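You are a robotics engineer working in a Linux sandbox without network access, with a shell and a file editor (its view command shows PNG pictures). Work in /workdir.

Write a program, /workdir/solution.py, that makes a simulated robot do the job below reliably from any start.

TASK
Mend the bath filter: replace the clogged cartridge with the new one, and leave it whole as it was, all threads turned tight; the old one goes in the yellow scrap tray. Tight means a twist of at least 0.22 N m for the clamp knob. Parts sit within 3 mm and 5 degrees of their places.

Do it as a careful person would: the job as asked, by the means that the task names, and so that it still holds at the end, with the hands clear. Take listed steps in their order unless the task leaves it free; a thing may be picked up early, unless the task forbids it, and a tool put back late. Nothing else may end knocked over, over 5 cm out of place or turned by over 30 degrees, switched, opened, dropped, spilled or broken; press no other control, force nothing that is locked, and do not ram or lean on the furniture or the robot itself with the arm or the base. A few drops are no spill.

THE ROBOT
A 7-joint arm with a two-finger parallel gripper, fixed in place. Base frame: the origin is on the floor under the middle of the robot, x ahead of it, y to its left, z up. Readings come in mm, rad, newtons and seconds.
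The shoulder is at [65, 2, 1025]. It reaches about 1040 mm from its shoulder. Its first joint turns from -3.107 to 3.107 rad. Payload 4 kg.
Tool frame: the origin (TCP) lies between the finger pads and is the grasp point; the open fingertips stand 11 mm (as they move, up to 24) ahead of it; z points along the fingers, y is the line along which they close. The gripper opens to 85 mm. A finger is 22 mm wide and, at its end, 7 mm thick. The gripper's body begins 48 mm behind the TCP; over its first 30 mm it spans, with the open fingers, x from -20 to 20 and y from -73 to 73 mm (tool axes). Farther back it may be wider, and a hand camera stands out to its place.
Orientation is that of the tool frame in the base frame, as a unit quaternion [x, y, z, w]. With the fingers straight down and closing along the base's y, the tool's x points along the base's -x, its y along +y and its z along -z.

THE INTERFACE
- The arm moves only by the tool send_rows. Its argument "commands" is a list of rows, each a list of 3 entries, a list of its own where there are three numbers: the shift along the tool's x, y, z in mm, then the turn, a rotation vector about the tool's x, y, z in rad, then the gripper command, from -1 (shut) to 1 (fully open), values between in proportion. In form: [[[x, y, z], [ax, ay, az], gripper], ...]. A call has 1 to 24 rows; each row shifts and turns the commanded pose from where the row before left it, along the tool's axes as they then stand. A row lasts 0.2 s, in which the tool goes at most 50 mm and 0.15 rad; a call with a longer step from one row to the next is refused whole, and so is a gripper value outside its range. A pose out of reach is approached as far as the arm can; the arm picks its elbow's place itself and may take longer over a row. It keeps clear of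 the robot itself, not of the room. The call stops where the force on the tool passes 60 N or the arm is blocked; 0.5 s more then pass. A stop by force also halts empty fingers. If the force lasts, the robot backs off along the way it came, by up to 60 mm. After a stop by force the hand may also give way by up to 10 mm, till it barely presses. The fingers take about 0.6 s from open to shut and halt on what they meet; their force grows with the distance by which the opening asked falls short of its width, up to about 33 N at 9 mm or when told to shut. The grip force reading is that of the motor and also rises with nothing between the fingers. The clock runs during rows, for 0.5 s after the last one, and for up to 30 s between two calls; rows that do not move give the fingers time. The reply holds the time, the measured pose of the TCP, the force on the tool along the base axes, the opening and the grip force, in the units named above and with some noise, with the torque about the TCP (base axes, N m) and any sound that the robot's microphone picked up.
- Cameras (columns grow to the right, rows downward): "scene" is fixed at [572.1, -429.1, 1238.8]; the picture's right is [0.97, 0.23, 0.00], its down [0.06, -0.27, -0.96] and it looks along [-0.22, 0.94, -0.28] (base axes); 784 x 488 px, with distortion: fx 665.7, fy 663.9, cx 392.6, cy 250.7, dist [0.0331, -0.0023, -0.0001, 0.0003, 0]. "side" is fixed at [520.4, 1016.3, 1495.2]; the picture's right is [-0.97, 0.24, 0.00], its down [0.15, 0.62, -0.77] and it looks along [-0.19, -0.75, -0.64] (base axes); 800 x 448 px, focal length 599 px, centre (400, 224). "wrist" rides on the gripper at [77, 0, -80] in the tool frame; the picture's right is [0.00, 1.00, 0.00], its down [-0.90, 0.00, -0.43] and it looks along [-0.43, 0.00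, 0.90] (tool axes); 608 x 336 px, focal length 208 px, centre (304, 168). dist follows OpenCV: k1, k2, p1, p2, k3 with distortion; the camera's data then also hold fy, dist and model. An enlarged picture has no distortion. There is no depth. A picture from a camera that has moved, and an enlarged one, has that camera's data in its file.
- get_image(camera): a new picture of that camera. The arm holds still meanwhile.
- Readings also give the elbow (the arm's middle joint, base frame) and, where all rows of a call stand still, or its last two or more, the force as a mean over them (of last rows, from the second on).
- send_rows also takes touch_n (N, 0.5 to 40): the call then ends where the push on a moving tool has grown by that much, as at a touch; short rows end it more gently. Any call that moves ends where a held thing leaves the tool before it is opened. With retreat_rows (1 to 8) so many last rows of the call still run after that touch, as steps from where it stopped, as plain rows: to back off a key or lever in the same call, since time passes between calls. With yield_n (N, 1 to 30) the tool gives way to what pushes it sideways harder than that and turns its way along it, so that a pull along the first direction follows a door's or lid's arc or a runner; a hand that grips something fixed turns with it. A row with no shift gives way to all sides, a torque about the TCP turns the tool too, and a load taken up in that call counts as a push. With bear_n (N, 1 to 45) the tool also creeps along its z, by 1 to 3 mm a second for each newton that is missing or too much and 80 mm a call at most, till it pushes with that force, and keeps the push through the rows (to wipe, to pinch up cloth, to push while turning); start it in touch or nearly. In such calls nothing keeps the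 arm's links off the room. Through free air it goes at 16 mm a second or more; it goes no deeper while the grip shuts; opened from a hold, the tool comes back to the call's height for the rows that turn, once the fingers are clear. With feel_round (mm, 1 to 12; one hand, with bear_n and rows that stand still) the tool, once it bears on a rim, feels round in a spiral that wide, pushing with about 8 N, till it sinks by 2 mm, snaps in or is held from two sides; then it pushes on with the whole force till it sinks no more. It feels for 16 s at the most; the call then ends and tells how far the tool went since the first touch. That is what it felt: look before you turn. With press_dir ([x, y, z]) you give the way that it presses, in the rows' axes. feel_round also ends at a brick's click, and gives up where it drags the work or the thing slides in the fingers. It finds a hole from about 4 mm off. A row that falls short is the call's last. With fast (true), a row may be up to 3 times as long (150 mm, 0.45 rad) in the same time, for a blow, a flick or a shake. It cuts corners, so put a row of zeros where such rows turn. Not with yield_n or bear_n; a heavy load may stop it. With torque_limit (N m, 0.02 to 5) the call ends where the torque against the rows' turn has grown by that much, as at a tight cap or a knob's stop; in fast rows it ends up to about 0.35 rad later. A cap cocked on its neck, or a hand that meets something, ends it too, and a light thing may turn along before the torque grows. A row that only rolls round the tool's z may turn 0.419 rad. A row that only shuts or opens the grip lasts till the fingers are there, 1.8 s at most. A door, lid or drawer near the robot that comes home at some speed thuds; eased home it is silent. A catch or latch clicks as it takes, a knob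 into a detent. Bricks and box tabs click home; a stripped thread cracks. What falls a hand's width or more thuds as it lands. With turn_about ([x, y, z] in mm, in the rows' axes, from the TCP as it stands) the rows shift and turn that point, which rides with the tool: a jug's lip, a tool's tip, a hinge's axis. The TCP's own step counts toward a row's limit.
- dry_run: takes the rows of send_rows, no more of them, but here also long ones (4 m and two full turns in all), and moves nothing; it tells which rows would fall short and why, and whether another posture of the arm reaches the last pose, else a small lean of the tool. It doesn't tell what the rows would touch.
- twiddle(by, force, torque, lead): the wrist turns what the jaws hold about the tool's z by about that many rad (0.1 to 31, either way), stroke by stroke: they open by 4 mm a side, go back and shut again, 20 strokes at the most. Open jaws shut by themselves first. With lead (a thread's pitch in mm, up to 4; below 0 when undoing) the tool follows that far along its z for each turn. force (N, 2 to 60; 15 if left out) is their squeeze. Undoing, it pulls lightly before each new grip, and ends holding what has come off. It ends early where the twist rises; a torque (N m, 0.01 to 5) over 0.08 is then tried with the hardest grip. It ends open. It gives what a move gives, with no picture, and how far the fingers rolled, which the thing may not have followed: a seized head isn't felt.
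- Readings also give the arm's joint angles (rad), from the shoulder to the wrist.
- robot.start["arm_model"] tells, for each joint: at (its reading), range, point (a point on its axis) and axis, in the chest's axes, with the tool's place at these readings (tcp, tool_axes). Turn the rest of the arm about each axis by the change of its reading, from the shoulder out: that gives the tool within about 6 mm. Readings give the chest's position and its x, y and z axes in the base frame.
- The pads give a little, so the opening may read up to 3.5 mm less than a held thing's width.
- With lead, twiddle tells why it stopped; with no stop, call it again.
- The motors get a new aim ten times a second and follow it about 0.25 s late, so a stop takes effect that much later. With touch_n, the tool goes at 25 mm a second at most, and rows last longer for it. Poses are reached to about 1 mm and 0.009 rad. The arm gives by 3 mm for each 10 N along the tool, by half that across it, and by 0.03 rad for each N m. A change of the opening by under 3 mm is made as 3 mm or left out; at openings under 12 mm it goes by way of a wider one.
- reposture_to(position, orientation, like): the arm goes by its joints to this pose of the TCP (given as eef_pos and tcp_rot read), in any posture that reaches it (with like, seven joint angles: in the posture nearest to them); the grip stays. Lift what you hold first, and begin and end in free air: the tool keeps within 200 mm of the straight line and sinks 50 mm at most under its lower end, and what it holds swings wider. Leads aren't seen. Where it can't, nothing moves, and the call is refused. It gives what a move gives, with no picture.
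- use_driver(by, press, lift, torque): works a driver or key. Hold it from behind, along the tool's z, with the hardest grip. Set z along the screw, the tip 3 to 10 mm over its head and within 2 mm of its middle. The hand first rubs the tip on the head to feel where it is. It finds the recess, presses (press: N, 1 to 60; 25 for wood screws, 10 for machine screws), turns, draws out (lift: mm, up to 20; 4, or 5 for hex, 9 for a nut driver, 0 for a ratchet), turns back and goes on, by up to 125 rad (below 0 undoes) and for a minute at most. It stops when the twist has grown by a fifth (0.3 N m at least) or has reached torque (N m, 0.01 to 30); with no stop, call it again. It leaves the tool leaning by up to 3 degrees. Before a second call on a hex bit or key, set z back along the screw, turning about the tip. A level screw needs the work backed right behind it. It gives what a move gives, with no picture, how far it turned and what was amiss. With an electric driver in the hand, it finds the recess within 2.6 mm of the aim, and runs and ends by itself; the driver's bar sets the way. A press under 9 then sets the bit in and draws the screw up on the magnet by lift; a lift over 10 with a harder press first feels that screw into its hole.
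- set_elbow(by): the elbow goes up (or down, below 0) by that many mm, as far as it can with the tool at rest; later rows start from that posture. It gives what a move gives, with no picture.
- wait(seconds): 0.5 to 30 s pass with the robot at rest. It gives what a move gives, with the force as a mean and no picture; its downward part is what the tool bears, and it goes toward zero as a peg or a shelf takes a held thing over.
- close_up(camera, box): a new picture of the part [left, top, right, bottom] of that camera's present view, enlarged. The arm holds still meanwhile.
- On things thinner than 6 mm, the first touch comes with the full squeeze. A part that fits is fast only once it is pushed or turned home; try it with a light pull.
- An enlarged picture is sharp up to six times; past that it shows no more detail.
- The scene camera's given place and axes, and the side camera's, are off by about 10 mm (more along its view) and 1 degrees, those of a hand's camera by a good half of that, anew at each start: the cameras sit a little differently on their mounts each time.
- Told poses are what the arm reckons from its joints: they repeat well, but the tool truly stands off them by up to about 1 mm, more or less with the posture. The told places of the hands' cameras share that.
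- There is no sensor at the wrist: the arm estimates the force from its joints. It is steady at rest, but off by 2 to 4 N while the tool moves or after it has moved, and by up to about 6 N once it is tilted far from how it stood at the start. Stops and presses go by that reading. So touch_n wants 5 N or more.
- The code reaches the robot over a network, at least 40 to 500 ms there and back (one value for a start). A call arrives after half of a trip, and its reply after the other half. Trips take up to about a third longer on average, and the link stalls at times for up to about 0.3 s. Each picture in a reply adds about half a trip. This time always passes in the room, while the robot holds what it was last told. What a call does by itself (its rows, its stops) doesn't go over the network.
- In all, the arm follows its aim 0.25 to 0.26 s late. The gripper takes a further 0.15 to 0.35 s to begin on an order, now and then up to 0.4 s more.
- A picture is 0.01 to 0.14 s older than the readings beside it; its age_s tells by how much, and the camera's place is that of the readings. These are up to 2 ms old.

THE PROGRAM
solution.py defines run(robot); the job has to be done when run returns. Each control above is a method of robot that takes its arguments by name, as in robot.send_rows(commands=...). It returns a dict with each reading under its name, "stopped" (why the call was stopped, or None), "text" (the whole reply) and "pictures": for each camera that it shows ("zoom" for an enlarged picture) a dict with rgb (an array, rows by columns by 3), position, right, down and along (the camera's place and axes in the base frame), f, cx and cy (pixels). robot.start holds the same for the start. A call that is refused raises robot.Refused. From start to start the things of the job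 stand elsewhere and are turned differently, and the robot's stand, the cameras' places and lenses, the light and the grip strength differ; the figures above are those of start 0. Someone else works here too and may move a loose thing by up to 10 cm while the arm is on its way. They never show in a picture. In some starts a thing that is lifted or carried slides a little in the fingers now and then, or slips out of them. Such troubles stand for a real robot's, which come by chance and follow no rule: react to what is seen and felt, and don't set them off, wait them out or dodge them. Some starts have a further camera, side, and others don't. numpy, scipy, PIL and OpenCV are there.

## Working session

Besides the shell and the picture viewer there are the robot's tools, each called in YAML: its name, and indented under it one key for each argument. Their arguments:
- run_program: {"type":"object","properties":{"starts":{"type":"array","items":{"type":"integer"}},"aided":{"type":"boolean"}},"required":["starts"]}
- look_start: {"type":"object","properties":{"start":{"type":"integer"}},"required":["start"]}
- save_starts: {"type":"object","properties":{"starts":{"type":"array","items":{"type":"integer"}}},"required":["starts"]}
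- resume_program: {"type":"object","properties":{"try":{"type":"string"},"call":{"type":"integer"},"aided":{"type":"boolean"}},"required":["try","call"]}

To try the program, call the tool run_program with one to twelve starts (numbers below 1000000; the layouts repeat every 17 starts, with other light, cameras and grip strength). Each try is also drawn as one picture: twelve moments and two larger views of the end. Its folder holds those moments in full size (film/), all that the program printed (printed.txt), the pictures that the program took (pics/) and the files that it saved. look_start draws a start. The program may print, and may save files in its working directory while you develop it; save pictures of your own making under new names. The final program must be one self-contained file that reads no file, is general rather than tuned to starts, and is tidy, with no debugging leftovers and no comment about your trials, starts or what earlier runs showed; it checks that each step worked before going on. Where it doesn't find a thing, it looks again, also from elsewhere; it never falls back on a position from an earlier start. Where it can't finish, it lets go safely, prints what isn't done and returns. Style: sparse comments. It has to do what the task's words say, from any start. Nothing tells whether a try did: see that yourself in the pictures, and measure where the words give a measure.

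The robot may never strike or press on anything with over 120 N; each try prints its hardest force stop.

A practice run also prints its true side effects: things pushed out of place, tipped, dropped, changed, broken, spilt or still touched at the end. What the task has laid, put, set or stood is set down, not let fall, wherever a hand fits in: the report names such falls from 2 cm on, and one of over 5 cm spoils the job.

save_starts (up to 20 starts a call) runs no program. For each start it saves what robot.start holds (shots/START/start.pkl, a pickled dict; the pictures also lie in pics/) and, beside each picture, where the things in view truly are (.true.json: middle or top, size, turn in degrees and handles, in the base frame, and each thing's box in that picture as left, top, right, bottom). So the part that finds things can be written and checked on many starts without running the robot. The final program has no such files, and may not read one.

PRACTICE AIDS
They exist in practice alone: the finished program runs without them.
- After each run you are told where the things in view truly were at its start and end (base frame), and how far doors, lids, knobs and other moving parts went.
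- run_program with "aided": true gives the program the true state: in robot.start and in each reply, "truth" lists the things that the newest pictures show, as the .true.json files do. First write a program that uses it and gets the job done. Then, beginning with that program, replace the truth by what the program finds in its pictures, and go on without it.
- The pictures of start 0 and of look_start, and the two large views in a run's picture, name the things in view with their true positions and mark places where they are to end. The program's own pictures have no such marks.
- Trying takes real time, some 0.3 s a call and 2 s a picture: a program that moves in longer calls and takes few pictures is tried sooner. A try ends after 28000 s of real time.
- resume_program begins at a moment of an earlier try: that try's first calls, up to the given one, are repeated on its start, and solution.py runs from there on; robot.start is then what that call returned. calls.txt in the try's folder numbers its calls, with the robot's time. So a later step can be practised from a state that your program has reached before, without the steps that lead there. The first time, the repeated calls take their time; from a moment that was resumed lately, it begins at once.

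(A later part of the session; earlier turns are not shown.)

run_program:
  starts: [701,702,703,704,705,706,707,708,709,710,711,712]

```text
start 701: the program ran to its end; ended at 649 s after 456 calls; force stops 0; side effects: none; picture: runs/038_start701/film.png
truly, at the start (base frame, mm): new cartridge middle [719.0, 283.0, 810.0], turned -82.0 degrees; filter bowl middle [566.0, 382.0, 862.0], turned -45.0 degrees; clamp knob middle [566.0, 382.0, 941.0], turned -45.0 degrees; clogged cartridge middle [566.0, 382.0, 854.0], turned -45.0 degrees; yellow scrap tray top [337.0, 541.0, 764.0], turned -64.0 degrees
truly, at the end (base frame, mm): new cartridge middle [565.0, 382.0, 854.0], turned -68.0 degrees; filter bowl middle [566.0, 382.0, 862.0], turned -40.0 degrees; clamp knob middle [566.0, 382.0, 941.0], turned -48.0 degrees; clogged cartridge middle [334.0, 538.0, 814.0], turned -18.0 degrees; yellow scrap tray top [337.0, 542.0, 764.0], turned -64.0 degrees; filter base middle [566.0, 382.0, 850.0], turned -45.0 degrees
The filter is mended.

start 702: the program ran to its end; ended at 786 s after 453 calls; force stops 0; side effects: none; picture: runs/038_start702/film.png
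truly, at the start (base frame, mm): new cartridge middle [614.0, 275.0, 810.0], turned 28.0 degrees; filter bowl middle [459.0, 347.0, 862.0], turned -45.0 degrees; clamp knob middle [459.0, 347.0, 941.0], turned -45.0 degrees; clogged cartridge middle [459.0, 347.0, 854.0], turned -45.0 degrees; yellow scrap tray top [279.0, 533.0, 764.0], turned -50.0 degrees
truly, at the end (base frame, mm): new cartridge middle [458.0, 346.0, 854.0], turned 45.0 degrees; filter bowl middle [459.0, 346.0, 862.0], turned -37.0 degrees; clamp knob middle [459.0, 346.0, 941.0], turned -53.0 degrees; clogged cartridge middle [276.0, 534.0, 814.0], turned -17.0 degrees; yellow scrap tray top [279.0, 534.0, 764.0], turned -50.0 degrees; filter base middle [459.0, 346.0, 850.0], turned -45.0 degrees; yellow scrap tray middle [279.0, 534.0, 777.0], turned -50.0 degrees
The filter is mended.

start 703: the program ran to its end; ended at 679 s after 514 calls; force stops 0; side effects: none; picture: runs/038_start703/film.png
truly, at the start (base frame, mm): new cartridge middle [502.0, 143.0, 810.0], turned -145.0 degrees; filter bowl middle [424.0, 311.0, 862.0], turned -45.0 degrees; clamp knob middle [424.0, 311.0, 941.0], turned -45.0 degrees; clogged cartridge middle [424.0, 311.0, 854.0], turned -45.0 degrees; yellow scrap tray top [246.0, 440.0, 764.0], turned -30.0 degrees; filter base middle [424.0, 311.0, 850.0], turned -45.0 degrees
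truly, at the end (base frame, mm): new cartridge middle [423.0, 311.0, 854.0], turned -124.0 degrees; filter bowl middle [424.0, 311.0, 862.0], turned -2.0 degrees; clamp knob middle [424.0, 311.0, 941.0], turned 131.0 degrees; clogged cartridge middle [244.0, 435.0, 814.0], turned -18.0 degrees; yellow scrap tray top [246.0, 440.0, 764.0], turned -30.0 degrees; filter base middle [424.0, 311.0, 850.0], turned -45.0 degrees; yellow scrap tray middle [246.0, 440.0, 777.0], turned -30.0 degrees
Mishap: stopped in row 11: the held thing left the tool; the commanded pose is now the measured one.
Mishap: the filter bowl is not where it was.
Mishap: the filter bowl is not where it was.
The filter is mended.

start 704: the program ran to its end; ended at 629 s after 453 calls; force stops 0; side effects: none; picture: runs/038_start704/film.png
truly, at the start (base frame, mm): new cartridge middle [618.0, 149.0, 810.0], turned 115.0 degrees; filter bowl middle [601.0, 347.0, 862.0], turned -45.0 degrees; clamp knob middle [601.0, 347.0, 941.0], turned -45.0 degrees; clogged cartridge middle [601.0, 347.0, 854.0], turned -45.0 degrees; yellow scrap tray top [451.0, 509.0, 764.0], turned -53.0 degrees
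truly, at the end (base frame, mm): new cartridge middle [601.0, 347.0, 854.0], turned 133.0 degrees; filter bowl middle [601.0, 346.0, 862.0], turned -44.0 degrees; clamp knob middle [601.0, 347.0, 941.0], turned -57.0 degrees; clogged cartridge middle [453.0, 507.0, 814.0], turned -25.0 degrees; yellow scrap tray top [452.0, 509.0, 764.0], turned -53.0 degrees; filter base middle [601.0, 347.0, 850.0], turned -45.0 degrees; yellow scrap tray middle [452.0, 509.0, 777.0], turned -53.0 degrees
The filter is mended.

start 705: the program ran to its end; ended at 615 s after 464 calls; force stops 0; side effects: none; picture: runs/038_start705/film.png
truly, at the start (base frame, mm): new cartridge middle [743.0, 295.0, 810.0], turned 153.0 degrees; filter bowl middle [495.0, 453.0, 862.0], turned -45.0 degrees; clamp knob middle [495.0, 453.0, 941.0], turned -45.0 degrees; clogged cartridge middle [495.0, 453.0, 854.0], turned -45.0 degrees; yellow scrap tray top [292.0, 596.0, 764.0], turned -24.0 degrees; yellow scrap tray middle [292.0, 596.0, 777.0], turned -24.0 degrees
truly, at the end (base frame, mm): new cartridge middle [494.0, 451.0, 854.0], turned 176.0 degrees; filter bowl middle [494.0, 452.0, 862.0], turned -46.0 degrees; clamp knob middle [495.0, 452.0, 941.0], turned 103.0 degrees; clogged cartridge middle [294.0, 600.0, 814.0], turned -22.0 degrees; yellow scrap tray top [292.0, 596.0, 764.0], turned -24.0 degrees; filter base middle [495.0, 452.0, 850.0], turned -46.0 degrees; yellow scrap tray middle [292.0, 596.0, 777.0], turned -24.0 degrees
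The filter is mended.

start 706: the program ran to its end; ended at 672 s after 451 calls; force stops 0; side effects: none; picture: runs/038_start706/film.png
truly, at the start (base frame, mm): new cartridge middle [685.0, 103.0, 810.0], turned -43.0 degrees; filter bowl middle [495.0, 241.0, 862.0], turned -45.0 degrees; clamp knob middle [495.0, 241.0, 941.0], turned -45.0 degrees; clogged cartridge middle [495.0, 241.0, 854.0], turned -45.0 degrees; yellow scrap tray top [282.0, 344.0, 764.0], turned -83.0 degrees; yellow scrap tray middle [282.0, 344.0, 777.0], turned -83.0 degrees
truly, at the end (base frame, mm): new cartridge middle [495.0, 241.0, 854.0], turned -20.0 degrees; filter bowl middle [494.0, 241.0, 862.0], turned -44.0 degrees; clamp knob middle [495.0, 241.0, 941.0], turned -62.0 degrees; clogged cartridge middle [279.0, 340.0, 814.0], turned -17.0 degrees; yellow scrap tray top [282.0, 345.0, 764.0], turned -83.0 degrees; filter base middle [495.0, 241.0, 850.0], turned -45.0 degrees; yellow scrap tray middle [282.0, 345.0, 777.0], turned -83.0 degrees
The filter is mended.

start 707: the program ran to its end; ended at 663 s after 453 calls; force stops 0; side effects: none; picture: runs/038_start707/film.png
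truly, at the start (base frame, mm): new cartridge middle [627.0, 189.0, 810.0], turned 149.0 degrees; filter bowl middle [530.0, 417.0, 862.0], turned -45.0 degrees; clamp knob middle [530.0, 417.0, 941.0], turned -45.0 degrees; clogged cartridge middle [530.0, 417.0, 854.0], turned -45.0 degrees; yellow scrap tray top [296.0, 528.0, 764.0], turned -61.0 degrees
truly, at the end (base frame, mm): new cartridge middle [531.0, 418.0, 854.0], turned 176.0 degrees; filter bowl middle [531.0, 418.0, 862.0], turned -43.0 degrees; clamp knob middle [531.0, 418.0, 941.0], turned -50.0 degrees; clogged cartridge middle [290.0, 529.0, 814.0], turned -20.0 degrees; yellow scrap tray top [296.0, 528.0, 764.0], turned -61.0 degrees; filter base middle [531.0, 418.0, 850.0], turned -45.0 degrees; yellow scrap tray middle [296.0, 528.0, 777.0], turned -61.0 degrees
The filter is mended.

start 708: the program ran to its end; ended at 786 s after 474 calls; force stops 0; side effects: none; picture: runs/038_start708/film.png
truly, at the start (base frame, mm): new cartridge middle [791.0, 181.0, 810.0], turned -142.0 degrees; filter bowl middle [601.0, 347.0, 862.0], turned -45.0 degrees; clamp knob middle [601.0, 347.0, 941.0], turned -45.0 degrees; clogged cartridge middle [601.0, 347.0, 854.0], turned -45.0 degrees; yellow scrap tray top [382.0, 490.0, 764.0], turned -67.0 degrees; yellow scrap tray middle [382.0, 490.0, 777.0], turned -67.0 degrees
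truly, at the end (base frame, mm): new cartridge middle [599.0, 347.0, 854.0], turned -129.0 degrees; filter bowl middle [599.0, 347.0, 862.0], turned -48.0 degrees; clamp knob middle [599.0, 347.0, 941.0], turned -64.0 degrees; clogged cartridge middle [376.0, 486.0, 814.0], turned -19.0 degrees; yellow scrap tray top [383.0, 490.0, 764.0], turned -67.0 degrees; filter base middle [599.0, 347.0, 850.0], turned -49.0 degrees; yellow scrap tray middle [383.0, 490.0, 777.0], turned -67.0 degrees
Mishap: the new cartridge is not where it was.
The filter is mended.

start 709: the program ran to its end; ended at 647 s after 459 calls; force stops 0; side effects: none; picture: runs/038_start709/film.png
truly, at the start (base frame, mm): new cartridge middle [708.0, 157.0, 810.0], turned 102.0 degrees; filter bowl middle [530.0, 276.0, 862.0], turned -45.0 degrees; clamp knob middle [530.0, 276.0, 941.0], turned -45.0 degrees; clogged cartridge middle [530.0, 276.0, 854.0], turned -45.0 degrees; yellow scrap tray top [321.0, 417.0, 764.0], turned -63.0 degrees
truly, at the end (base frame, mm): new cartridge middle [531.0, 276.0, 854.0], turned 119.0 degrees; filter bowl middle [531.0, 276.0, 862.0], turned -44.0 degrees; clamp knob middle [531.0, 276.0, 941.0], turned -61.0 degrees; clogged cartridge middle [318.0, 415.0, 814.0], turned -17.0 degrees; yellow scrap tray top [321.0, 417.0, 764.0], turned -63.0 degrees; filter base middle [531.0, 276.0, 850.0], turned -45.0 degrees; yellow scrap tray middle [321.0, 417.0, 777.0], turned -63.0 degrees
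The filter is mended.

start 710: the program ran to its end; ended at 681 s after 492 calls; force stops 0; side effects: none; picture: runs/038_start710/film.png
truly, at the start (base frame, mm): new cartridge middle [785.0, 202.0, 810.0], turned 177.0 degrees; filter bowl middle [636.0, 311.0, 862.0], turned -45.0 degrees; clamp knob middle [636.0, 311.0, 941.0], turned -45.0 degrees; clogged cartridge middle [636.0, 311.0, 854.0], turned -45.0 degrees; yellow scrap tray top [418.0, 492.0, 764.0], turned -40.0 degrees; filter base middle [636.0, 311.0, 850.0], turned -45.0 degrees; yellow scrap tray middle [418.0, 492.0, 777.0], turned -40.0 degrees
truly, at the end (base frame, mm): new cartridge middle [636.0, 312.0, 854.0], turned -164.0 degrees; filter bowl middle [636.0, 313.0, 862.0], turned -44.0 degrees; clamp knob middle [637.0, 312.0, 941.0], turned 121.0 degrees; clogged cartridge middle [416.0, 495.0, 814.0], turned -20.0 degrees; yellow scrap tray top [418.0, 492.0, 764.0], turned -40.0 degrees; filter base middle [637.0, 312.0, 850.0], turned -45.0 degrees
Mishap: the new cartridge is not where it was.
The filter is mended.

start 711: the program ran to its end; ended at 741 s after 492 calls; force stops 0; side effects: none; picture: runs/038_start711/film.png
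truly, at the start (base frame, mm): new cartridge middle [758.0, 262.0, 810.0], turned -86.0 degrees; filter bowl middle [566.0, 382.0, 862.0], turned -45.0 degrees; clamp knob middle [566.0, 382.0, 941.0], turned -45.0 degrees; clogged cartridge middle [566.0, 382.0, 854.0], turned -45.0 degrees; yellow scrap tray top [362.0, 562.0, 764.0], turned -39.0 degrees
truly, at the end (base frame, mm): new cartridge middle [567.0, 383.0, 854.0], turned -63.0 degrees; filter bowl middle [567.0, 382.0, 862.0], turned -40.0 degrees; clamp knob middle [566.0, 382.0, 941.0], turned -52.0 degrees; clogged cartridge middle [357.0, 562.0, 814.0], turned -13.0 degrees; yellow scrap tray top [362.0, 562.0, 764.0], turned -39.0 degrees; filter base middle [566.0, 382.0, 850.0], turned -45.0 degrees; yellow scrap tray middle [362.0, 562.0, 777.0], turned -39.0 degrees
Mishap: stopped in row 5: the held thing left the tool; the commanded pose is now the measured one.
Mishap: the new cartridge is not where it was.
The filter is mended.

start 712: the program ran to its end; ended at 666 s after 459 calls; force stops 0; side effects: none; picture: runs/038_start712/film.png
truly, at the start (base frame, mm): new cartridge middle [668.0, 141.0, 810.0], turned -95.0 degrees; filter bowl middle [530.0, 276.0, 862.0], turned -45.0 degrees; clamp knob middle [530.0, 276.0, 941.0], turned -45.0 degrees; clogged cartridge middle [530.0, 276.0, 854.0], turned -45.0 degrees; yellow scrap tray top [308.0, 417.0, 764.0], turned -56.0 degrees; yellow scrap tray middle [308.0, 417.0, 777.0], turned -56.0 degrees
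truly, at the end (base frame, mm): new cartridge middle [529.0, 275.0, 854.0], turned -76.0 degrees; filter bowl middle [529.0, 276.0, 862.0], turned -44.0 degrees; clamp knob middle [530.0, 276.0, 941.0], turned -63.0 degrees; clogged cartridge middle [305.0, 419.0, 814.0], turned -15.0 degrees; yellow scrap tray top [309.0, 417.0, 764.0], turned -56.0 degrees; filter base middle [530.0, 276.0, 850.0], turned -45.0 degrees; yellow scrap tray middle [309.0, 417.0, 777.0], turned -56.0 degrees
The filter is mended.
```

View /workdir/runs/038_start703/film.png

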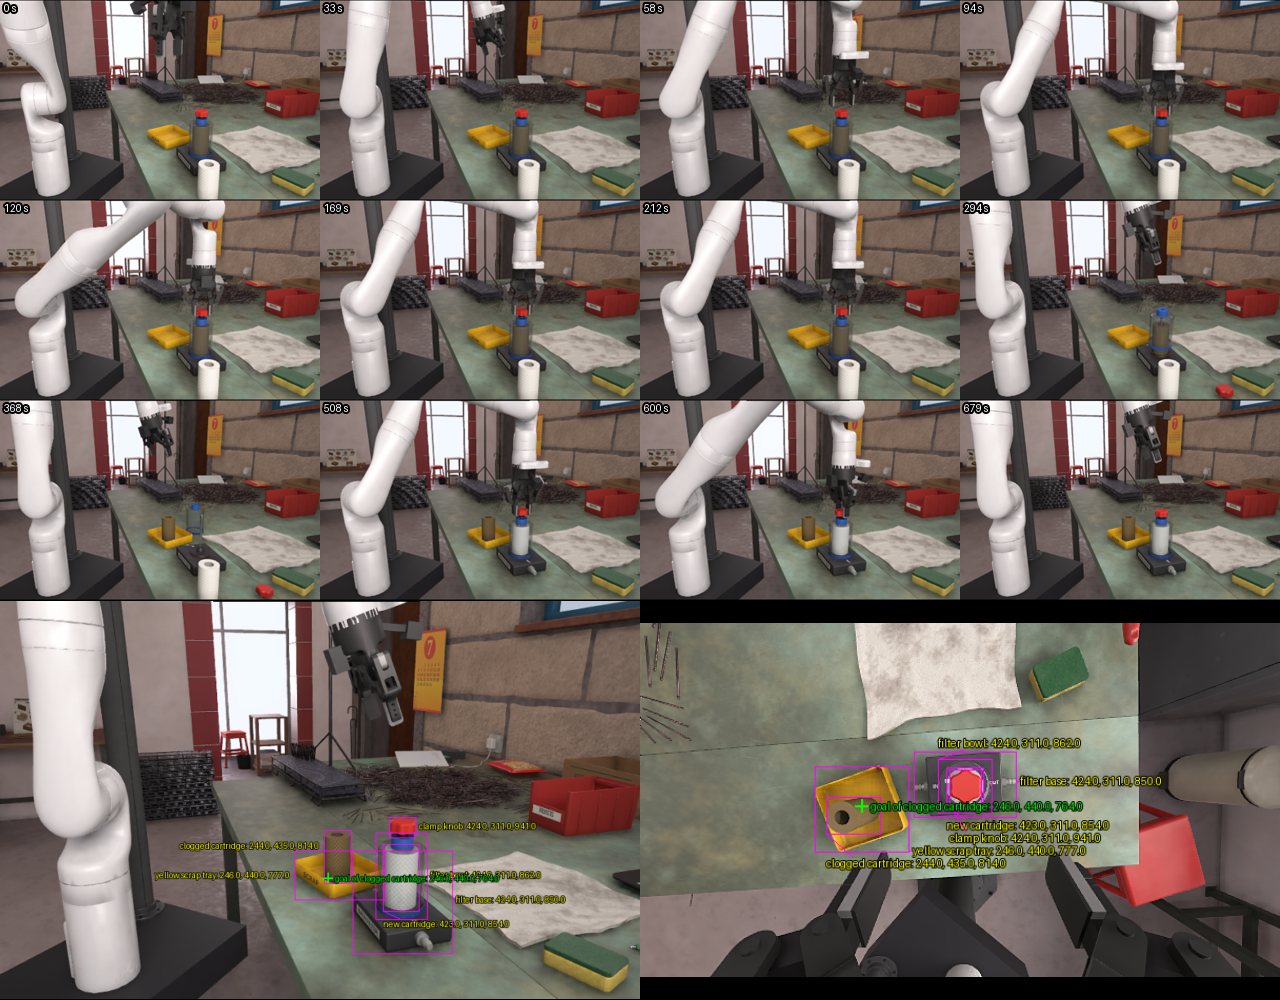

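```bash
cd /workdir; ls runs/038_start703; cat dev/tight.sh; tail -30 runs/038_start703/calls.txt | cut -c1-220
```

```text
calls.txt
film
film.png
pics
printed.txt
solution.py
for d in runs/$1_*; do echo -n "${d:14} "; awk '/^start_thread/{f=1} f' $d/log.txt | python3 -c "
import sys,re
out=[];g=0
for l in sys.stdin:
    if l.startswith('turn_tight'): out.append('|T')
    if l.startswith('is_scrapped'): break
    if l.startswith('BASE'): out.append('B'+l.split('],')[1].strip())
    m=re.search(r'send (\d+) (\{.*?\})? ?t .* F \[.*?\] (\S+) o (\S+) (\S+)',l)
    if m and (m[1]=='3' or m[2]): out.append(m[3]+('L' if m[2] else '')); g=max(g,float(m[5]))
i=out.index('|T') if '|T' in out else 0
print(' '.join(out[i-2:]), 'grip', g)
"; done
485 640.9 s send_rows
486 647.3 s send_rows
487 649.3 s send_rows
488 651.6 s send_rows
489 651.7 s close_up
490 652.6 s send_rows
491 653.4 s send_rows
492 655.0 s send_rows
493 656.2 s send_rows
494 656.3 s close_up
495 657.6 s send_rows
496 657.7 s close_up
497 658.9 s send_rows
498 659.0 s close_up
499 660.3 s send_rows
500 660.4 s close_up
501 661.6 s send_rows
502 662.8 s send_rows
503 662.9 s close_up
504 665.7 s send_rows
505 667.3 s send_rows
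506 671.5 s reposture_to
507 672.2 s send_rows
508 673.4 s send_rows
509 673.5 s get_image
510 674.0 s close_up
511 675.9 s send_rows
512 676.7 s send_rows
513 678.1 s reposture_to
514 678.9 s send_rows
```

```bash
cd /workdir; cat runs/037_start402/printed.txt; grep -n "DROP" runs/037_start402/log.txt; awk '/DROP/{n++} n>=1' runs/037_start402/log.txt | grep -v "pic\|BASE" | cut -c1-230 | tail -120 | head -90
```

```text
DROP clamp knob [312.0, 624.0, 981.0]
Mishap: test drop.
Mishap: the filter bowl is not where it was.
DROP filter bowl [470.0, 428.0, 1096.0]
Mishap: test drop.
Mishap: the arm fell short.
Mishap: the arm fell short.
Mishap: the arm fell short.
Mishap: the arm fell short.
Mishap: the arm fell short.
Mishap: the arm fell short.
Mishap: the arm fell short.
Mishap: the arm fell short.
Not done: fitting the bowl, screwing the knob on tight, checking the scrap tray
256:PRINT DROP clamp knob [312.0, 624.0, 981.0]
555:PRINT DROP filter bowl [470.0, 428.0, 1096.0]
 -> inspect filter bowl P[211.5, 594.5, 892.9]/0.2 ERR [-0.4, -0.2, 0.9] tilt 0 yaw 0.0 m0.85c1.00 m0.87c1.00 m0.84c1.00
   #338 send 1  t 457.1 [210.6, 593.4, 900.8] F [2.2, 0.6, 1.2] 0.16 o 57.4 0.1 j [1.3, 0.8, -0.0, 1.2, 0.0, 1.1, 0.0] 
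   #339 send 1  t 458.0 [211.8, 592.1, 902.7] F [-0.2, 1.3, -0.6] 0.03 o 57.4 0.1 j [1.3, 0.7, -0.0, 1.2, 0.0, 1.0, 0.0] 
   #340 send 1  t 459.3 [211.4, 592.1, 902.6] F [0.1, 1.6, -0.2] 0.07 o 36.9 38.6 j [1.3, 0.7, -0.0, 1.2, 0.0, 1.0, 0.0] 
lift filter bowl
 -> check_hold filter bowl P[211.6, 594.5, 892.9]/0.2 ERR [-0.3, -0.3, 0.9] tilt 0 yaw 0.0 m0.79c1.00 m0.79c1.00 m0.00c0.99
   #342 send 2  t 460.8 [211.8, 592.7, 927.2] F [0.5, 1.3, -3.4] 0.06 o 36.9 38.5 j [1.3, 0.7, -0.0, 1.2, 0.0, 1.1, 0.0] 
secure
 -> check_hold filter bowl P[211.9, 594.8, 917.3]/0.1 ERR [0.0, -0.2, 1.3] tilt 0 yaw 0.0 m0.82c1.00 m0.81c1.00 m0.00c0.97
bring_to_stud
carry ([600.12, 346.67, 956.17]) 0
   #344 dry every row is in reach
   #345 send 5  t 463.1 [211.9, 592.1, 1092.4] F [0.1, -0.2, -2.1] -0.05 o 36.9 38.8 j [1.3, 0.7, -0.0, 0.7, 0.0, 1.6, 0.0] 
secure
 -> check_hold filter bowl P[211.9, 594.0, 1083.4]/0.1 ERR [-1.0, -0.9, 1.4] tilt 0 yaw 0.0 m0.78c1.00 m0.78c1.00 m0.00c0.97
   #347 send 8  t 465.8 [469.7, 427.8, 1095.9] F [-0.2, 0.8, -1.3] 0.02 o 50.5 0.1 j [0.8, 0.6, 0.1, 0.8, -0.1, 1.6, 0.1]  heard:thud
   #348 send 1  t 467.4 [469.8, 427.6, 1095.8] F [0.7, 0.2, -0.4] -0.02 o 0.0 31.8 j [0.8, 0.6, 0.1, 0.8, -0.1, 1.6, 0.1] 
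PRINT DROP filter bowl [470.0, 428.0, 1096.0]
 !! carry test drop
 !! bring_to_stud test drop
 !! fit test drop
PRINT Mishap: test drop.
recover filter bowl
   #349 send 1  t 468.9 [469.8, 427.6, 1095.8] F [0.6, 0.2, -0.4] -0.02 o 57.4 0.1 j [0.8, 0.6, 0.1, 0.8, -0.1, 1.6, 0.1] 
locate filter bowl [469.8, 427.6, 1095.8]
   #350 send 2  t 470.2 [441.3, 398.8, 1130.2] F [0.2, 2.0, 0.6] -0.05 o 57.4 0.0 j [0.9, 0.3, 0.1, 1.3, -0.0, 1.2, 0.0] 
   #351 send 1  t 471.1 [442.4, 398.5, 1131.4] F [0.4, 1.3, 0.0] -0.03 o 57.4 0.1 j [0.9, 0.3, 0.1, 1.3, -0.0, 1.2, 0.0] 
   #352 repo 0 {'position': [442.2328445839959, 398.61635043218547, 1131.1695190626006]} t 472.5 [442.3, 398.6, 1131.4] F [0.8, 0.6, -0.2] -0.02 o 56.7 0.1 j [0.8, 0.3, -0.1, 1.3, 0.0, 1.2, -0.0] 
   #353 send 1  t 473.8 [442.3, 398.6, 1131.3] F [0.6, 0.5, -0.2] -0.02 o 85.2 0.1 j [0.8, 0.3, -0.1, 1.3, 0.0, 1.2, -0.0] 
 -> spot filter bowl P[517.7, 423.6, 803.1]/89.0 ERR [-0.7, 0.5, 1.9] tilt 90 yaw -176.0 m0.65c1.00 m0.00c0.91 m0.00c0.80
fit filter bowl
take filter bowl
approach filter bowl
   #356 send 1  t 477.8 [442.3, 398.6, 1131.3] F [0.9, 0.6, -0.2] -0.01 o 56.7 0.0 j [0.8, 0.3, -0.1, 1.3, 0.0, 1.2, -0.0] 
   #357 dry every row is in reach
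   #358 send 6  t 480.0 [518.0, 423.2, 961.3] F [0.5, 0.9, -0.1] -0.01 o 57.4 0.1 j [0.5, 0.7, -0.3, 1.1, -0.0, 1.2, 1.0] 
   #359 send 5 {'touch_n': 12} t 483.9 [517.2, 422.2, 880.7] F [0.4, 0.6, 1.1] 0.04 o 57.4 0.1 j [0.5, 0.8, -0.3, 1.3, -0.0, 0.9, 1.0] 
 -> inspect filter bowl P[517.6, 423.9, 798.4]/90.2 ERR [-1.1, 0.8, -1.3] tilt 90 yaw -176.0 m0.00c0.91 m0.00c0.80 m0.64c0.93
   #361 send 1  t 485.1 [517.4, 422.4, 875.8] F [-0.1, 0.3, 1.4] -0.05 o 56.7 0.0 j [0.5, 0.8, -0.3, 1.3, -0.0, 0.9, 1.0] 
 -> inspect filter bowl P[517.1, 423.9, 800.0]/89.8 ERR [-1.5, 0.7, -0.3] tilt 90 yaw -176.0 m0.00c0.80 m0.64c0.93 m0.60c0.93
   #363 send 4 {'touch_n': 8} t 488.6 [516.9, 422.0, 813.7] F [-0.3, -0.2, 2.4] -0.09 o 56.7 0.1 j [0.5, 0.9, -0.3, 1.3, -0.0, 0.8, 1.0] 
 -> inspect filter bowl P[517.4, 423.7, 800.9]/89.8 ERR [-1.1, 0.6, 0.6] tilt 90 yaw -176.0 m0.64c0.93 m0.60c0.93 m0.58c0.88
   #365 send 1  t 489.8 [517.7, 422.4, 814.3] F [-0.2, -1.0, -0.1] -0.13 o 57.4 0.1 j [0.5, 0.9, -0.3, 1.3, -0.0, 0.8, 1.0] 
   #366 send 1  t 491.8 [517.5, 422.7, 814.5] F [-0.3, -0.7, -0.2] -0.11 o 37.5 38.7 j [0.5, 0.9, -0.3, 1.3, -0.0, 0.8, 1.0] 
lift filter bowl
 -> check_hold filter bowl P[517.0, 423.8, 799.7]/90.1 ERR [-0.7, 0.6, 0.7] tilt 90 yaw -176.0 m0.59c0.82 m0.60c0.82 m0.42c0.80
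   #368 send 2  t 493.2 [517.4, 422.3, 838.9] F [1.8, 1.6, -2.4] 0.17 o 37.5 38.2 j [0.5, 0.9, -0.3, 1.3, -0.0, 0.9, 1.0] 
secure
 -> check_hold filter bowl P[517.1, 423.4, 825.0]/89.5 ERR [-0.4, 0.3, 0.4] tilt 90 yaw -175.0 m0.54c0.84 m0.54c0.84 m0.00c0.65
park
carry ([700.12, 194.36, 761.17] [712.12, 134.36, 761.17] [644.12, 170.36, 761.17]) 35 (P[0.0, 0.0, 132.0]/0.0 P[66.0, -0.1, 41.5]/90.0)
   #370 dry would fall short: row 5, 6, 7, 8, 9, 10 (row 5: joint 6 at its end (1 is at the shoulder); short by 31.0 mm and 0.384 rad; another posture of the arm 
   #371 dry would fall short: row 5, 6, 7, 8, 9 (row 5: joint 6 at its end (1 is at the shoulder); short by 17.0 mm and 0.244 rad; another posture of the arm reac
   #372 dry every row is in reach
   #373 send 7  t 496.5 [517.3, 421.3, 1095.2] F [1.2, 0.0, -1.3] 0.06 o 37.5 38.0 j [0.5, 0.7, -0.3, 0.7, -0.0, 1.6, 0.9] 
secure
 -> check_hold filter bowl P[517.1, 421.9, 1081.4]/89.5 ERR [-1.6, -0.3, 0.9] tilt 90 yaw -176.0 m0.56c0.83 m0.55c0.83 m0.00c0.57
   #375 send 14  t 498.7 [559.5, 365.5, 1093.9] F [0.3, 1.7, -1.6] -0.14 o 37.5 38.7 j [0.7, 1.0, 0.2, 0.2, -0.0, 2.1, 1.3]  out of reach, approached as far as the arm can:row 4 (row 4: joint 6 at its end (1 is at the shoulder); s
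 !! carry the arm fell short
 !! park the arm fell short
 !! take the arm fell short
 !! fit the arm fell short
PRINT Mishap: the arm fell short.
recover filter bowl
   #376 send 2  t 499.6 [558.9, 364.4, 1099.5] F [-0.3, 1.3, -2.4] -0.07 o 37.5 39.3 j [0.7, 1.0, 0.2, 0.1, -0.0, 2.1, 1.3]  out of reach, approached as far as the arm can:row 1 (row 1: joint 6 at its end (1 is at the shoulder); s
 !! recover the arm fell short
PRINT Mishap: the arm fell short.
recover filter bowl
   #377 send 2  t 500.6 [557.8, 363.6, 1104.5] F [0.0, 0.4, -1.7] -0.01 o 37.5 38.6 j [0.7, 0.9, 0.2, 0.2, -0.0, 2.0, 1.3]  out of reach, approached as far as the arm can:row 1 (row 1: joint 6 at its end (1 is at the shoulder); sh
 !! recover the arm fell short
PRINT Mishap: the arm fell short.
recover filter bowl
   #378 send 2  t 501.5 [557.0, 362.7, 1107.3] F [-0.3, 0.9, -2.4] 0.05 o 37.5 38.7 j [0.7, 0.9, 0.2, 0.2, -0.0, 2.1, 1.3]  out of reach, approached as far as the arm can:row 1 (row 1: joint 6 at its end (1 is at the shoulder); sh
 !! recover the arm fell short
PRINT Mishap: the arm fell short.
recover filter bowl
   #379 send 2  t 502.4 [555.2, 361.2, 1113.2] F [0.3, 1.0, -2.0] 0.05 o 37.5 38.4 j [0.7, 0.9, 0.2, 0.2, 0.0, 2.0, 1.3]  out of reach, approached as far as the arm can:row 1 (row 1: joint 6 at its end (1 is at the shoulder); shor
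 !! recover the arm fell short
PRINT Mishap: the arm fell short.
recover filter bowl
   #380 send 2  t 503.3 [554.4, 360.7, 1117.0] F [1.1, 1.1, -3.0] -0.04 o 37.5 38.8 j [0.7, 0.9, 0.2, 0.2, -0.0, 2.0, 1.3]  out of reach, approached as far as the arm can:row 1 (row 1: joint 6 at its end (1 is at the shoulder); sh
 !! recover the arm fell short
PRINT Mishap: the arm fell short.
recover filter bowl
   #381 send 2  t 504.2 [553.6, 360.5, 1120.6] F [1.2, 1.3, -3.3] 0.08 o 37.5 38.8 j [0.7, 0.9, 0.2, 0.2, -0.0, 2.1, 1.3]  out of reach, approached as far as the arm can:row 1 (row 1: joint 6 at its end (1 is at the shoulder); sho
 !! recover the arm fell short
PRINT Mishap: the arm fell short.
recover filter bowl
   #382 send 2  t 505.1 [552.8, 359.3, 1124.5] F [-0.1, 0.4, -3.4] 0.07 o 37.5 38.4 j [0.7, 0.9, 0.2, 0.2, 0.0, 2.0, 1.3]  out of reach, approached as far as the arm can:row 1 (row 1: joint 6 at its end (1 is at the shoulder); sho
 !! recover the arm fell short
```

```bash
cd /workdir; cat runs/037_start4/printed.txt; awk '/DROP/{n++} n>=1' runs/037_start4/log.txt | grep -v "pic\|BASE" | cut -c1-230 | tail -110 | head -80
```

```text
DROP clamp knob [343.0, 552.0, 981.0]
Mishap: test drop.
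Mishap: the clamp knob is not where it was.
DROP filter bowl [565.0, 383.0, 1096.0]
Mishap: test drop.
Mishap: the hand has no room for the filter bowl.
Mishap: the hand has no room for the filter bowl.
Mishap: the hand has no room for the filter bowl.
Mishap: the hand has no room for the filter bowl.
Mishap: the arm fell short.
Mishap: the arm fell short.
Mishap: the arm fell short.
Mishap: the arm fell short.
Mishap: the arm fell short.
Not done: fitting the bowl, screwing the knob on tight, checking the scrap tray
approach filter bowl
   #424 send 1  t 504.4 [533.1, 358.4, 1130.8] F [0.9, 0.7, 0.3] 0.0 o 57.2 0.1 j [0.7, 0.4, 0.1, 1.1, -0.0, 1.2, 0.0] 
   #425 dry every row is in reach
   #426 send 8  t 506.9 [553.5, 415.4, 1022.9] F [1.3, 1.2, -0.5] 0.11 o 57.2 0.0 j [0.8, 1.0, -0.0, 0.4, 0.2, 1.8, 0.9] 
   #427 send 1 {'touch_n': 12} t 507.7 [553.1, 416.2, 1023.3] F [1.1, 1.6, -0.2] -0.04 o 57.2 0.0 j [0.8, 0.9, -0.0, 0.4, 0.2, 1.8, 0.9] 
 -> inspect filter bowl P[554.1, 414.9, 951.9]/17.8 ERR [-0.7, 0.7, 0.0] tilt 18 yaw -45.0 m0.00c0.97 m0.00c0.98 m0.81c1.00
   #429 send 1  t 508.6 [553.7, 415.3, 1024.3] F [0.6, 1.5, -0.2] -0.11 o 57.2 0.0 j [0.8, 1.0, -0.0, 0.4, 0.2, 1.8, 0.9] 
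   #430 send 1  t 509.4 [553.4, 415.4, 1024.9] F [0.7, 1.0, 0.4] -0.1 o 57.2 0.1 j [0.8, 1.0, -0.0, 0.4, 0.2, 1.8, 0.9] 
 -> inspect filter bowl P[553.8, 414.6, 951.4]/17.8 ERR [-0.9, 0.4, -0.5] tilt 18 yaw -45.0 m0.00c0.98 m0.81c1.00 m0.80c1.00
   #432 send 4 {'touch_n': 8} t 512.6 [552.9, 414.2, 960.3] F [1.2, 0.7, -0.1] 0.17 o 57.2 0.1 j [0.8, 0.9, -0.0, 0.7, 0.2, 1.6, 0.8] 
 -> inspect filter bowl P[553.9, 415.1, 952.3]/17.8 ERR [-1.0, 0.9, 0.5] tilt 18 yaw -45.0 m0.81c1.00 m0.80c1.00 m0.82c1.00
   #434 send 1  t 513.6 [552.5, 415.4, 961.0] F [0.7, 0.2, -0.3] 0.15 o 57.2 0.1 j [0.8, 0.9, -0.0, 0.7, 0.2, 1.6, 0.8] 
   #435 send 1  t 514.3 [553.6, 415.9, 961.1] F [0.0, 0.5, -0.7] 0.16 o 57.2 0.0 j [0.8, 0.9, -0.0, 0.7, 0.2, 1.6, 0.8] 
   #436 send 1  t 516.2 [553.5, 416.0, 961.2] F [0.2, 0.6, -0.7] 0.13 o 36.8 41.3 j [0.8, 0.9, -0.0, 0.7, 0.2, 1.6, 0.8] 
lift filter bowl
 -> check_hold filter bowl P[554.2, 415.2, 952.6]/17.8 ERR [-0.7, 1.0, 0.8] tilt 18 yaw -45.0 m0.82c1.00 m0.82c1.00 m0.00c0.92
   #438 send 2  t 517.4 [554.0, 415.7, 986.8] F [0.9, 0.8, -2.1] -0.19 o 36.8 41.6 j [0.8, 0.9, -0.0, 0.6, 0.2, 1.7, 0.9] 
secure
 -> check_hold filter bowl P[554.8, 415.3, 977.7]/17.8 ERR [-0.1, 1.1, 0.8] tilt 18 yaw -45.0 m0.81c1.00 m0.81c1.00 m0.00c0.98
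park
carry ([681.23, 246.79, 760.94] [681.23, 186.79, 760.94] [625.23, 214.79, 760.94]) 35 (P[0.0, 0.0, 132.0]/0.0)
 !! carry the hand has no room for the filter bowl
 !! park the hand has no room for the filter bowl
 !! take the hand has no room for the filter bowl
 !! fit the hand has no room for the filter bowl
PRINT Mishap: the hand has no room for the filter bowl.
recover filter bowl
   #440 send 2  t 520.0 [553.4, 415.6, 1010.7] F [0.1, 1.7, -1.6] -0.03 o 36.8 41.7 j [0.8, 0.9, -0.0, 0.5, 0.2, 1.7, 0.9] 
fit filter bowl
take filter bowl
park
carry ([681.23, 246.79, 760.94] [681.23, 186.79, 760.94] [625.23, 214.79, 760.94]) 35 (P[0.0, 0.0, 132.0]/0.0)
 !! carry the hand has no room for the filter bowl
 !! park the hand has no room for the filter bowl
 !! take the hand has no room for the filter bowl
 !! fit the hand has no room for the filter bowl
PRINT Mishap: the hand has no room for the filter bowl.
recover filter bowl
   #441 send 2  t 522.2 [553.4, 415.8, 1036.7] F [0.1, 0.7, -0.7] -0.21 o 36.8 41.6 j [0.8, 1.0, -0.0, 0.3, 0.2, 1.9, 0.9] 
fit filter bowl
take filter bowl
park
carry ([681.23, 246.79, 760.94] [681.23, 186.79, 760.94] [625.23, 214.79, 760.94]) 35 (P[0.0, 0.0, 132.0]/0.0)
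 !! carry the hand has no room for the filter bowl
 !! park the hand has no room for the filter bowl
 !! take the hand has no room for the filter bowl
 !! fit the hand has no room for the filter bowl
PRINT Mishap: the hand has no room for the filter bowl.
recover filter bowl
   #442 send 2  t 524.6 [553.2, 415.0, 1060.5] F [1.4, 1.3, -2.4] -0.2 o 36.8 41.2 j [0.8, 1.1, -0.0, 0.0, 0.2, 2.1, 0.9] 
fit filter bowl
take filter bowl
park
carry ([681.23, 246.79, 760.94] [681.23, 186.79, 760.94] [625.23, 214.79, 760.94]) 35 (P[0.0, 0.0, 132.0]/0.0)
 !! carry the hand has no room for the filter bowl
 !! park the hand has no room for the filter bowl
 !! take the hand has no room for the filter bowl
 !! fit the hand has no room for the filter bowl
PRINT Mishap: the hand has no room for the filter bowl.
recover filter bowl
   #443 send 2  t 526.5 [553.3, 415.3, 1061.5] F [0.2, 0.8, -2.8] -0.17 o 36.8 41.1 j [0.8, 1.1, -0.0, 0.0, 0.2, 2.1, 0.9]  out of reach, approached as far as the arm can:row 1 (row 1: joint 4, 6 at its end (1 is at the shoulder);
 !! recover the arm fell short
PRINT Mishap: the arm fell short.
recover filter bowl
   #444 send 2  t 527.8 [552.3, 414.2, 1066.7] F [0.8, 1.4, -2.5] -0.15 o 36.8 41.3 j [0.8, 1.1, -0.0, 0.0, 0.2, 2.1, 0.9]  out of reach, approached as far as the arm can:row 1 (row 1: joint 4, 6 at its end (1 is at the shoulder);
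 !! recover the arm fell short
PRINT Mishap: the arm fell short.
recover filter bowl
   #445 send 2  t 529.2 [552.2, 414.0, 1077.0] F [0.2, 1.3, -2.7] -0.19 o 36.8 41.7 j [0.8, 1.1, -0.0, 0.0, 0.2, 2.1, 0.9]  out of reach, approached as far as the arm can:row 2 (row 2: joint 4, 6 at its end (1 is at the shoulder);
 !! recover the arm fell short
PRINT Mishap: the arm fell short.
recover filter bowl
   #446 send 2  t 530.7 [551.5, 412.6, 1087.6] F [0.3, 0.3, -3.2] -0.24 o 36.8 41.4 j [0.8, 1.0, -0.2, 0.0, 0.3, 2.1, 0.9]  out of reach, approached as far as the arm can:row 2 (row 2: joint 4, 6 at its end (1 is at the shoulder);
 !! recover the arm fell short
PRINT Mishap: the arm fell short.
recover filter bowl
   #447 send 2  t 531.9 [551.1, 412.2, 1093.0] F [0.3, 0.3, -3.4] -0.12 o 36.8 41.3 j [0.8, 1.0, -0.2, 0.0, 0.3, 2.1, 0.9]  out of reach, approached as far as the arm can:row 1 (row 1: joint 4, 6 at its end (1 is at the shoulder);
 !! recover the arm fell short
PRINT Mishap: the arm fell short.
stand_back
```

```bash
cd /workdir; for s in 15 403 7 14; do echo == $s; cat runs/037_start$s/printed.txt | uniq -c; awk '/DROP/{n++} n>=1' runs/037_start$s/log.txt | grep "spot\|inspect\|!! approach\|dry" | cut -c1-170 | tail -32 | head -16; grep TRAY runs/037_start$s/log.txt | cut -c1-250; grep -o "'clamp knob': {[^}]*}\|'filter bowl': {[^}]*}" runs/037_start$s/log.txt | cut -c1-200; done
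```

```text
== 15
      1 DROP clamp knob [469.0, 405.0, 981.0]
      1 Mishap: test drop.
      1 Mishap: the clamp knob did not stay put.
      1 Mishap: stopped in row 6: the held thing left the tool; the commanded pose is now the measured one.
      1 Mishap: the new cartridge is not where it was.
      1 DROP filter bowl [411.0, 432.0, 1094.0]
      1 Mishap: test drop.
      1 Mishap: the filter bowl is not where it was.
      1 Mishap: the hand has no room for the filter bowl.
      1 Mishap: the filter bowl is not where it was.
      6 Mishap: the hand has no room for the filter bowl.
      1 Not done: fitting the bowl, screwing the knob on tight, checking the scrap tray
 -> inspect new cartridge P[645.7, 202.5, 860.4]/0.1 ERR [-1.4, -0.5, 0.4] tilt 0 yaw -94.0 m0.00c1.00 m0.83c0.92 m0.90c0.92
 -> inspect new cartridge P[646.2, 202.5, 860.2]/0.1 ERR [-0.9, -0.5, 0.2] tilt 0 yaw -94.0 m0.83c0.92 m0.90c0.92 m0.89c0.92
 -> inspect new cartridge P[646.4, 202.7, 860.3]/0.1 ERR [-0.7, -0.3, 0.3] tilt 0 yaw -94.0 m0.90c0.92 m0.89c0.92 m0.89c0.92
   #480 dry every row is in reach
 -> inspect new cartridge P[529.1, 276.0, 904.1]/0.1 ERR [-1.0, 0.0, 0.1] tilt 0 yaw -78.0 m0.80c0.90 m0.00c0.83 m0.87c0.92
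   #498 dry every row is in reach
 -> inspect filter bowl P[333.3, 595.0, 892.1]/0.3 ERR [-0.9, -0.3, 0.1] tilt 0 yaw -6.0 m0.00c0.83 m0.87c0.92 m0.86c1.00
 -> inspect filter bowl P[333.2, 595.1, 892.0]/0.2 ERR [-0.9, -0.2, -0.0] tilt 0 yaw -6.0 m0.87c0.92 m0.86c1.00 m0.87c1.00
 -> inspect filter bowl P[333.3, 595.1, 892.2]/0.3 ERR [-0.9, -0.1, 0.2] tilt 0 yaw -6.0 m0.86c1.00 m0.87c1.00 m0.85c1.00
   #514 dry every row is in reach
 -> spot filter bowl P[550.0, 536.3, 804.2]/89.3 ERR [86.7, 65.9, -0.7] tilt 90 yaw -53.0 m0.71c0.84 m0.00c0.81 m0.00c0.77
   #527 dry every row is in reach
 -> inspect filter bowl None  m0.00c0.81 m0.00c0.77 m0.00c0.82
 !! approach the filter bowl is not where it was
 -> spot filter bowl P[567.2, 549.2, 798.8]/90.7 ERR [-1.0, -1.1, -4.4] tilt 90 yaw -53.0 m0.00c0.88 m0.00c0.75 m0.00c0.79
 !! approach the hand has no room for the filter bowl
TRAY P[305.0, 415.4, 760.3]/0.0 {'name': 'yellow scrap tray', 'centre': [308.0, 417.0, 777.0], 'size': [150.0, 140.0, 35.0], 'yaw': -56.0, 'tilt': 0, 'foot_top_z': [760.0, 795.0]}
'filter bowl': {'name': 'filter bowl', 'centre': [516.0, 510.0, 804.0], 'size': [80.0, 80.0, 132.0], 'yaw': -53.0, 'tilt': 90, 'foot_top_z': [749.0, 859.0]}
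'clamp knob': {'name': 'clamp knob', 'centre': [411.0, 536.0, 773.0], 'size': [42.0, 42.0, 26.0], 'yaw': 12.0, 'tilt': 0, 'foot_top_z': [760.0, 786.0]}
== 403
      1 DROP clamp knob [417.0, 552.0, 981.0]
      1 Mishap: test drop.
      1 DROP filter bowl [384.0, 463.0, 1094.0]
      1 Mishap: test drop.
      1 Mishap: the filter bowl is not where it was.
      2 Mishap: the hand has no room for the filter bowl.
      1 Mishap: the filter bowl is not where it was.
      5 Mishap: the hand has no room for the filter bowl.
      1 Not done: fitting the bowl, screwing the knob on tight, checking the scrap tray
   #549 dry would fall short: row 3, 4, 5, 6 (row 3: joint 4 at its end (1 is at the shoulder); short by 21.0 mm and 0.332 rad; another posture of the arm reaches
   #550 dry would fall short: row 3, 4, 5, 6 (row 3: joint 4 at its end (1 is at the shoulder); short by 21.0 mm and 0.332 rad; another posture of the arm reaches
   #551 dry would fall short: row 3, 4, 5, 6 (row 3: joint 4 at its end (1 is at the shoulder); short by 19.0 mm and 0.297 rad; another posture of the arm reaches
   #552 dry would fall short: row 3, 4, 5, 6, 7 (row 3: joint 4 at its end (1 is at the shoulder); short by 22.0 mm and 0.367 rad; another posture of the arm reac
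   #553 dry would fall short: row 3, 4, 5, 6 (row 3: joint 4 at its end (1 is at the shoulder); short by 16.0 mm and 0.244 rad; another posture of the arm reaches
   #554 dry would fall short: row 3, 4, 5, 6 (row 3: joint 4 at its end (1 is at the shoulder); short by 15.0 mm and 0.227 rad; another posture of the arm reaches
   #555 dry would fall short: row 3, 4, 5, 6 (row 3: joint 4 at its end (1 is at the shoulder); short by 13.0 mm and 0.209 rad; another posture of the arm reaches
   #556 dry would fall short: row 3, 4, 5, 6 (row 3: joint 4 at its end (1 is at the shoulder); short by 9.0 mm and 0.14 rad; another posture of the arm reaches t
   #557 dry would fall short: row 3, 4, 5, 6 (row 3: joint 4 at its end (1 is at the shoulder); short by 7.0 mm and 0.105 rad; another posture of the arm reaches 
   #558 dry would fall short: row 3, 4, 5, 6 (row 3: joint 4 at its end (1 is at the shoulder); short by 5.0 mm and 0.087 rad; another posture of the arm reaches 
   #559 dry would fall short: row 4, 5, 6 (row 4: joint 4 at its end (1 is at the shoulder); short by 32.0 mm and 0.489 rad; another posture of the arm reaches th
   #560 dry would fall short: row 4, 5, 6, 7 (row 4: joint 4 at its end (1 is at the shoulder); short by 30.0 mm and 0.454 rad; another posture of the arm reaches
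   #561 dry would fall short: row 4, 5, 6, 7 (row 4: joint 4 at its end (1 is at the shoulder); short by 21.0 mm and 0.332 rad; another posture of the arm reaches
   #562 dry would fall short: row 3, 4, 5, 6 (row 3: joint 4 at its end (1 is at the shoulder); short by 26.0 mm and 0.419 rad; another posture of the arm reaches
   #563 dry would fall short: row 3, 4, 5, 6 (row 3: joint 4 at its end (1 is at the shoulder); short by 23.0 mm and 0.384 rad; another posture of the arm reaches
   #564 dry would fall short: row 3, 4, 5, 6 (row 3: joint 4 at its end (1 is at the shoulder); short by 28.0 mm and 0.436 rad; another posture of the arm reaches
TRAY P[317.1, 416.9, 760.1]/0.0 {'name': 'yellow scrap tray', 'centre': [322.0, 417.0, 777.0], 'size': [150.0, 140.0, 35.0], 'yaw': -63.0, 'tilt': 0, 'foot_top_z': [760.0, 795.0]}
'filter bowl': {'name': 'filter bowl', 'centre': [532.0, 500.0, 804.0], 'size': [80.0, 80.0, 132.0], 'yaw': -72.0, 'tilt': 90, 'foot_top_z': [757.0, 850.0]}
'clamp knob': {'name': 'clamp knob', 'centre': [418.0, 551.0, 773.0], 'size': [42.0, 42.0, 26.0], 'yaw': -139.0, 'tilt': 0, 'foot_top_z': [760.0, 786.0]}
== 7
      1 DROP clamp knob [381.0, 559.0, 981.0]
      1 Mishap: test drop.
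      9 Mishap: the hand has no room for the clamp knob.
      1 Not done: taking the knob off, taking the bowl off, scrapping the clogged cartridge, fitting the new cartridge, fitting the bowl, screwing the knob on tight, checking the scrap tray
 -> spot clamp knob P[420.7, 522.8, 788.3]/0.0 ERR [-0.3, 0.8, -1.7] tilt 0 yaw -73.0 m0.82c1.00 m0.78c1.00 m0.80c1.00
 !! approach the hand has no room for the clamp knob
 -> spot clamp knob P[420.6, 522.9, 789.0]/0.0 ERR [-0.4, 0.9, -1.0] tilt 0 yaw -73.0 m0.75c1.00 m0.72c1.00 m0.82c1.00
 !! approach the hand has no room for the clamp knob
 -> spot clamp knob P[420.8, 522.7, 789.0]/0.0 ERR [-0.2, 0.7, -1.0] tilt 0 yaw -73.0 m0.73c1.00 m0.79c1.00 m0.85c1.00
 !! approach the hand has no room for the clamp knob
 -> spot clamp knob P[421.0, 522.7, 789.2]/0.0 ERR [-0.0, 0.7, -0.8] tilt 0 yaw -73.0 m0.73c1.00 m0.75c1.00 m0.86c1.00
 !! approach the hand has no room for the clamp knob
 -> spot clamp knob P[421.0, 522.7, 789.1]/0.0 ERR [-0.0, 0.7, -0.9] tilt 0 yaw -73.0 m0.75c1.00 m0.75c1.00 m0.85c1.00
 !! approach the hand has no room for the clamp knob
 -> spot clamp knob P[421.0, 522.7, 789.2]/0.0 ERR [-0.0, 0.7, -0.8] tilt 0 yaw -73.0 m0.74c1.00 m0.74c1.00 m0.86c1.00
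 !! approach the hand has no room for the clamp knob
 -> spot clamp knob P[420.9, 522.7, 789.2]/0.0 ERR [-0.1, 0.7, -0.8] tilt 0 yaw -73.0 m0.75c1.00 m0.77c1.00 m0.86c1.00
 !! approach the hand has no room for the clamp knob
 -> spot clamp knob P[420.9, 522.7, 789.1]/0.0 ERR [-0.1, 0.7, -0.9] tilt 0 yaw -73.0 m0.73c1.00 m0.77c1.00 m0.86c1.00
 !! approach the hand has no room for the clamp knob
TRAY P[448.5, 511.0, 761.8]/0.0 {'name': 'yellow scrap tray', 'centre': [451.0, 509.0, 777.0], 'size': [150.0, 140.0, 35.0], 'yaw': -53.0, 'tilt': 0, 'foot_top_z': [760.0, 795.0]}
'filter bowl': {'name': 'filter bowl', 'centre': [601.0, 347.0, 862.0], 'size': [80.0, 80.0, 132.0], 'yaw': -45.0, 'tilt': 0, 'foot_top_z': [796.0, 928.0]}
'clamp knob': {'name': 'clamp knob', 'centre': [421.0, 522.0, 777.0], 'size': [42.0, 42.0, 26.0], 'yaw': -73.0, 'tilt': 0, 'foot_top_z': [764.0, 790.0]}
== 14
      1 DROP clamp knob [354.0, 554.0, 980.0]
      1 Mishap: test drop.
      9 Mishap: the hand has no room for the clamp knob.
      1 Not done: taking the knob off, taking the bowl off, scrapping the clogged cartridge, fitting the new cartridge, fitting the bowl, screwing the knob on tight, checking the scrap tray
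 -> spot clamp knob P[423.0, 573.8, 760.0]/168.4 ERR [1.4, -1.2, -4.3] tilt 180 yaw 63.0 m0.46c0.64 m0.37c0.65 m0.00c0.19
 !! approach the hand has no room for the clamp knob
 -> spot clamp knob P[417.4, 572.4, 762.9]/172.4 ERR [-0.0, -1.8, -1.2] tilt 180 yaw 63.0 m0.32c0.53 m0.00c0.17 m0.35c0.57
 !! approach the hand has no room for the clamp knob
 -> spot clamp knob P[418.0, 572.5, 762.5]/173.8 ERR [0.2, -1.8, -1.6] tilt 180 yaw 63.0 m0.00c0.00 m0.00c0.42 m0.00c0.00
 !! approach the hand has no room for the clamp knob
 -> spot clamp knob P[417.9, 572.0, 762.7]/172.9 ERR [0.3, -2.1, -1.4] tilt 180 yaw 63.0 m0.00c0.36 m0.00c0.00 m0.00c0.01
 !! approach the hand has no room for the clamp knob
 -> spot clamp knob P[417.6, 572.4, 762.7]/173.3 ERR [-0.1, -1.9, -1.4] tilt 180 yaw 63.0 m0.00c0.40 m0.00c0.00 m0.00c0.00
 !! approach the hand has no room for the clamp knob
 -> spot clamp knob P[418.1, 572.3, 762.5]/173.8 ERR [0.3, -2.0, -1.6] tilt 180 yaw 63.0 m0.00c0.00 m0.00c0.35 m0.00c0.00
 !! approach the hand has no room for the clamp knob
 -> spot clamp knob P[417.7, 572.3, 762.8]/172.6 ERR [0.1, -1.8, -1.3] tilt 180 yaw 63.0 m0.41c0.58 m0.00c0.28 m0.00c0.00
 !! approach the hand has no room for the clamp knob
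 -> spot clamp knob P[417.6, 572.4, 762.8]/172.5 ERR [0.1, -1.8, -1.3] tilt 180 yaw 63.0 m0.35c0.67 m0.00c0.27 m0.00c0.00
 !! approach the hand has no room for the clamp knob
TRAY P[358.5, 561.4, 760.0]/0.0 {'name': 'yellow scrap tray', 'centre': [362.0, 562.0, 777.0], 'size': [150.0, 140.0, 35.0], 'yaw': -39.0, 'tilt': 0, 'foot_top_z': [760.0, 795.0]}
'filter bowl': {'name': 'filter bowl', 'centre': [566.0, 382.0, 862.0], 'size': [80.0, 80.0, 132.0], 'yaw': -45.0, 'tilt': 0, 'foot_top_z': [796.0, 928.0]}
'clamp knob': {'name': 'clamp knob', 'centre': [419.0, 575.0, 777.0], 'size': [42.0, 42.0, 26.0], 'yaw': 63.0, 'tilt': 180, 'foot_top_z': [764.0, 790.0]}
```

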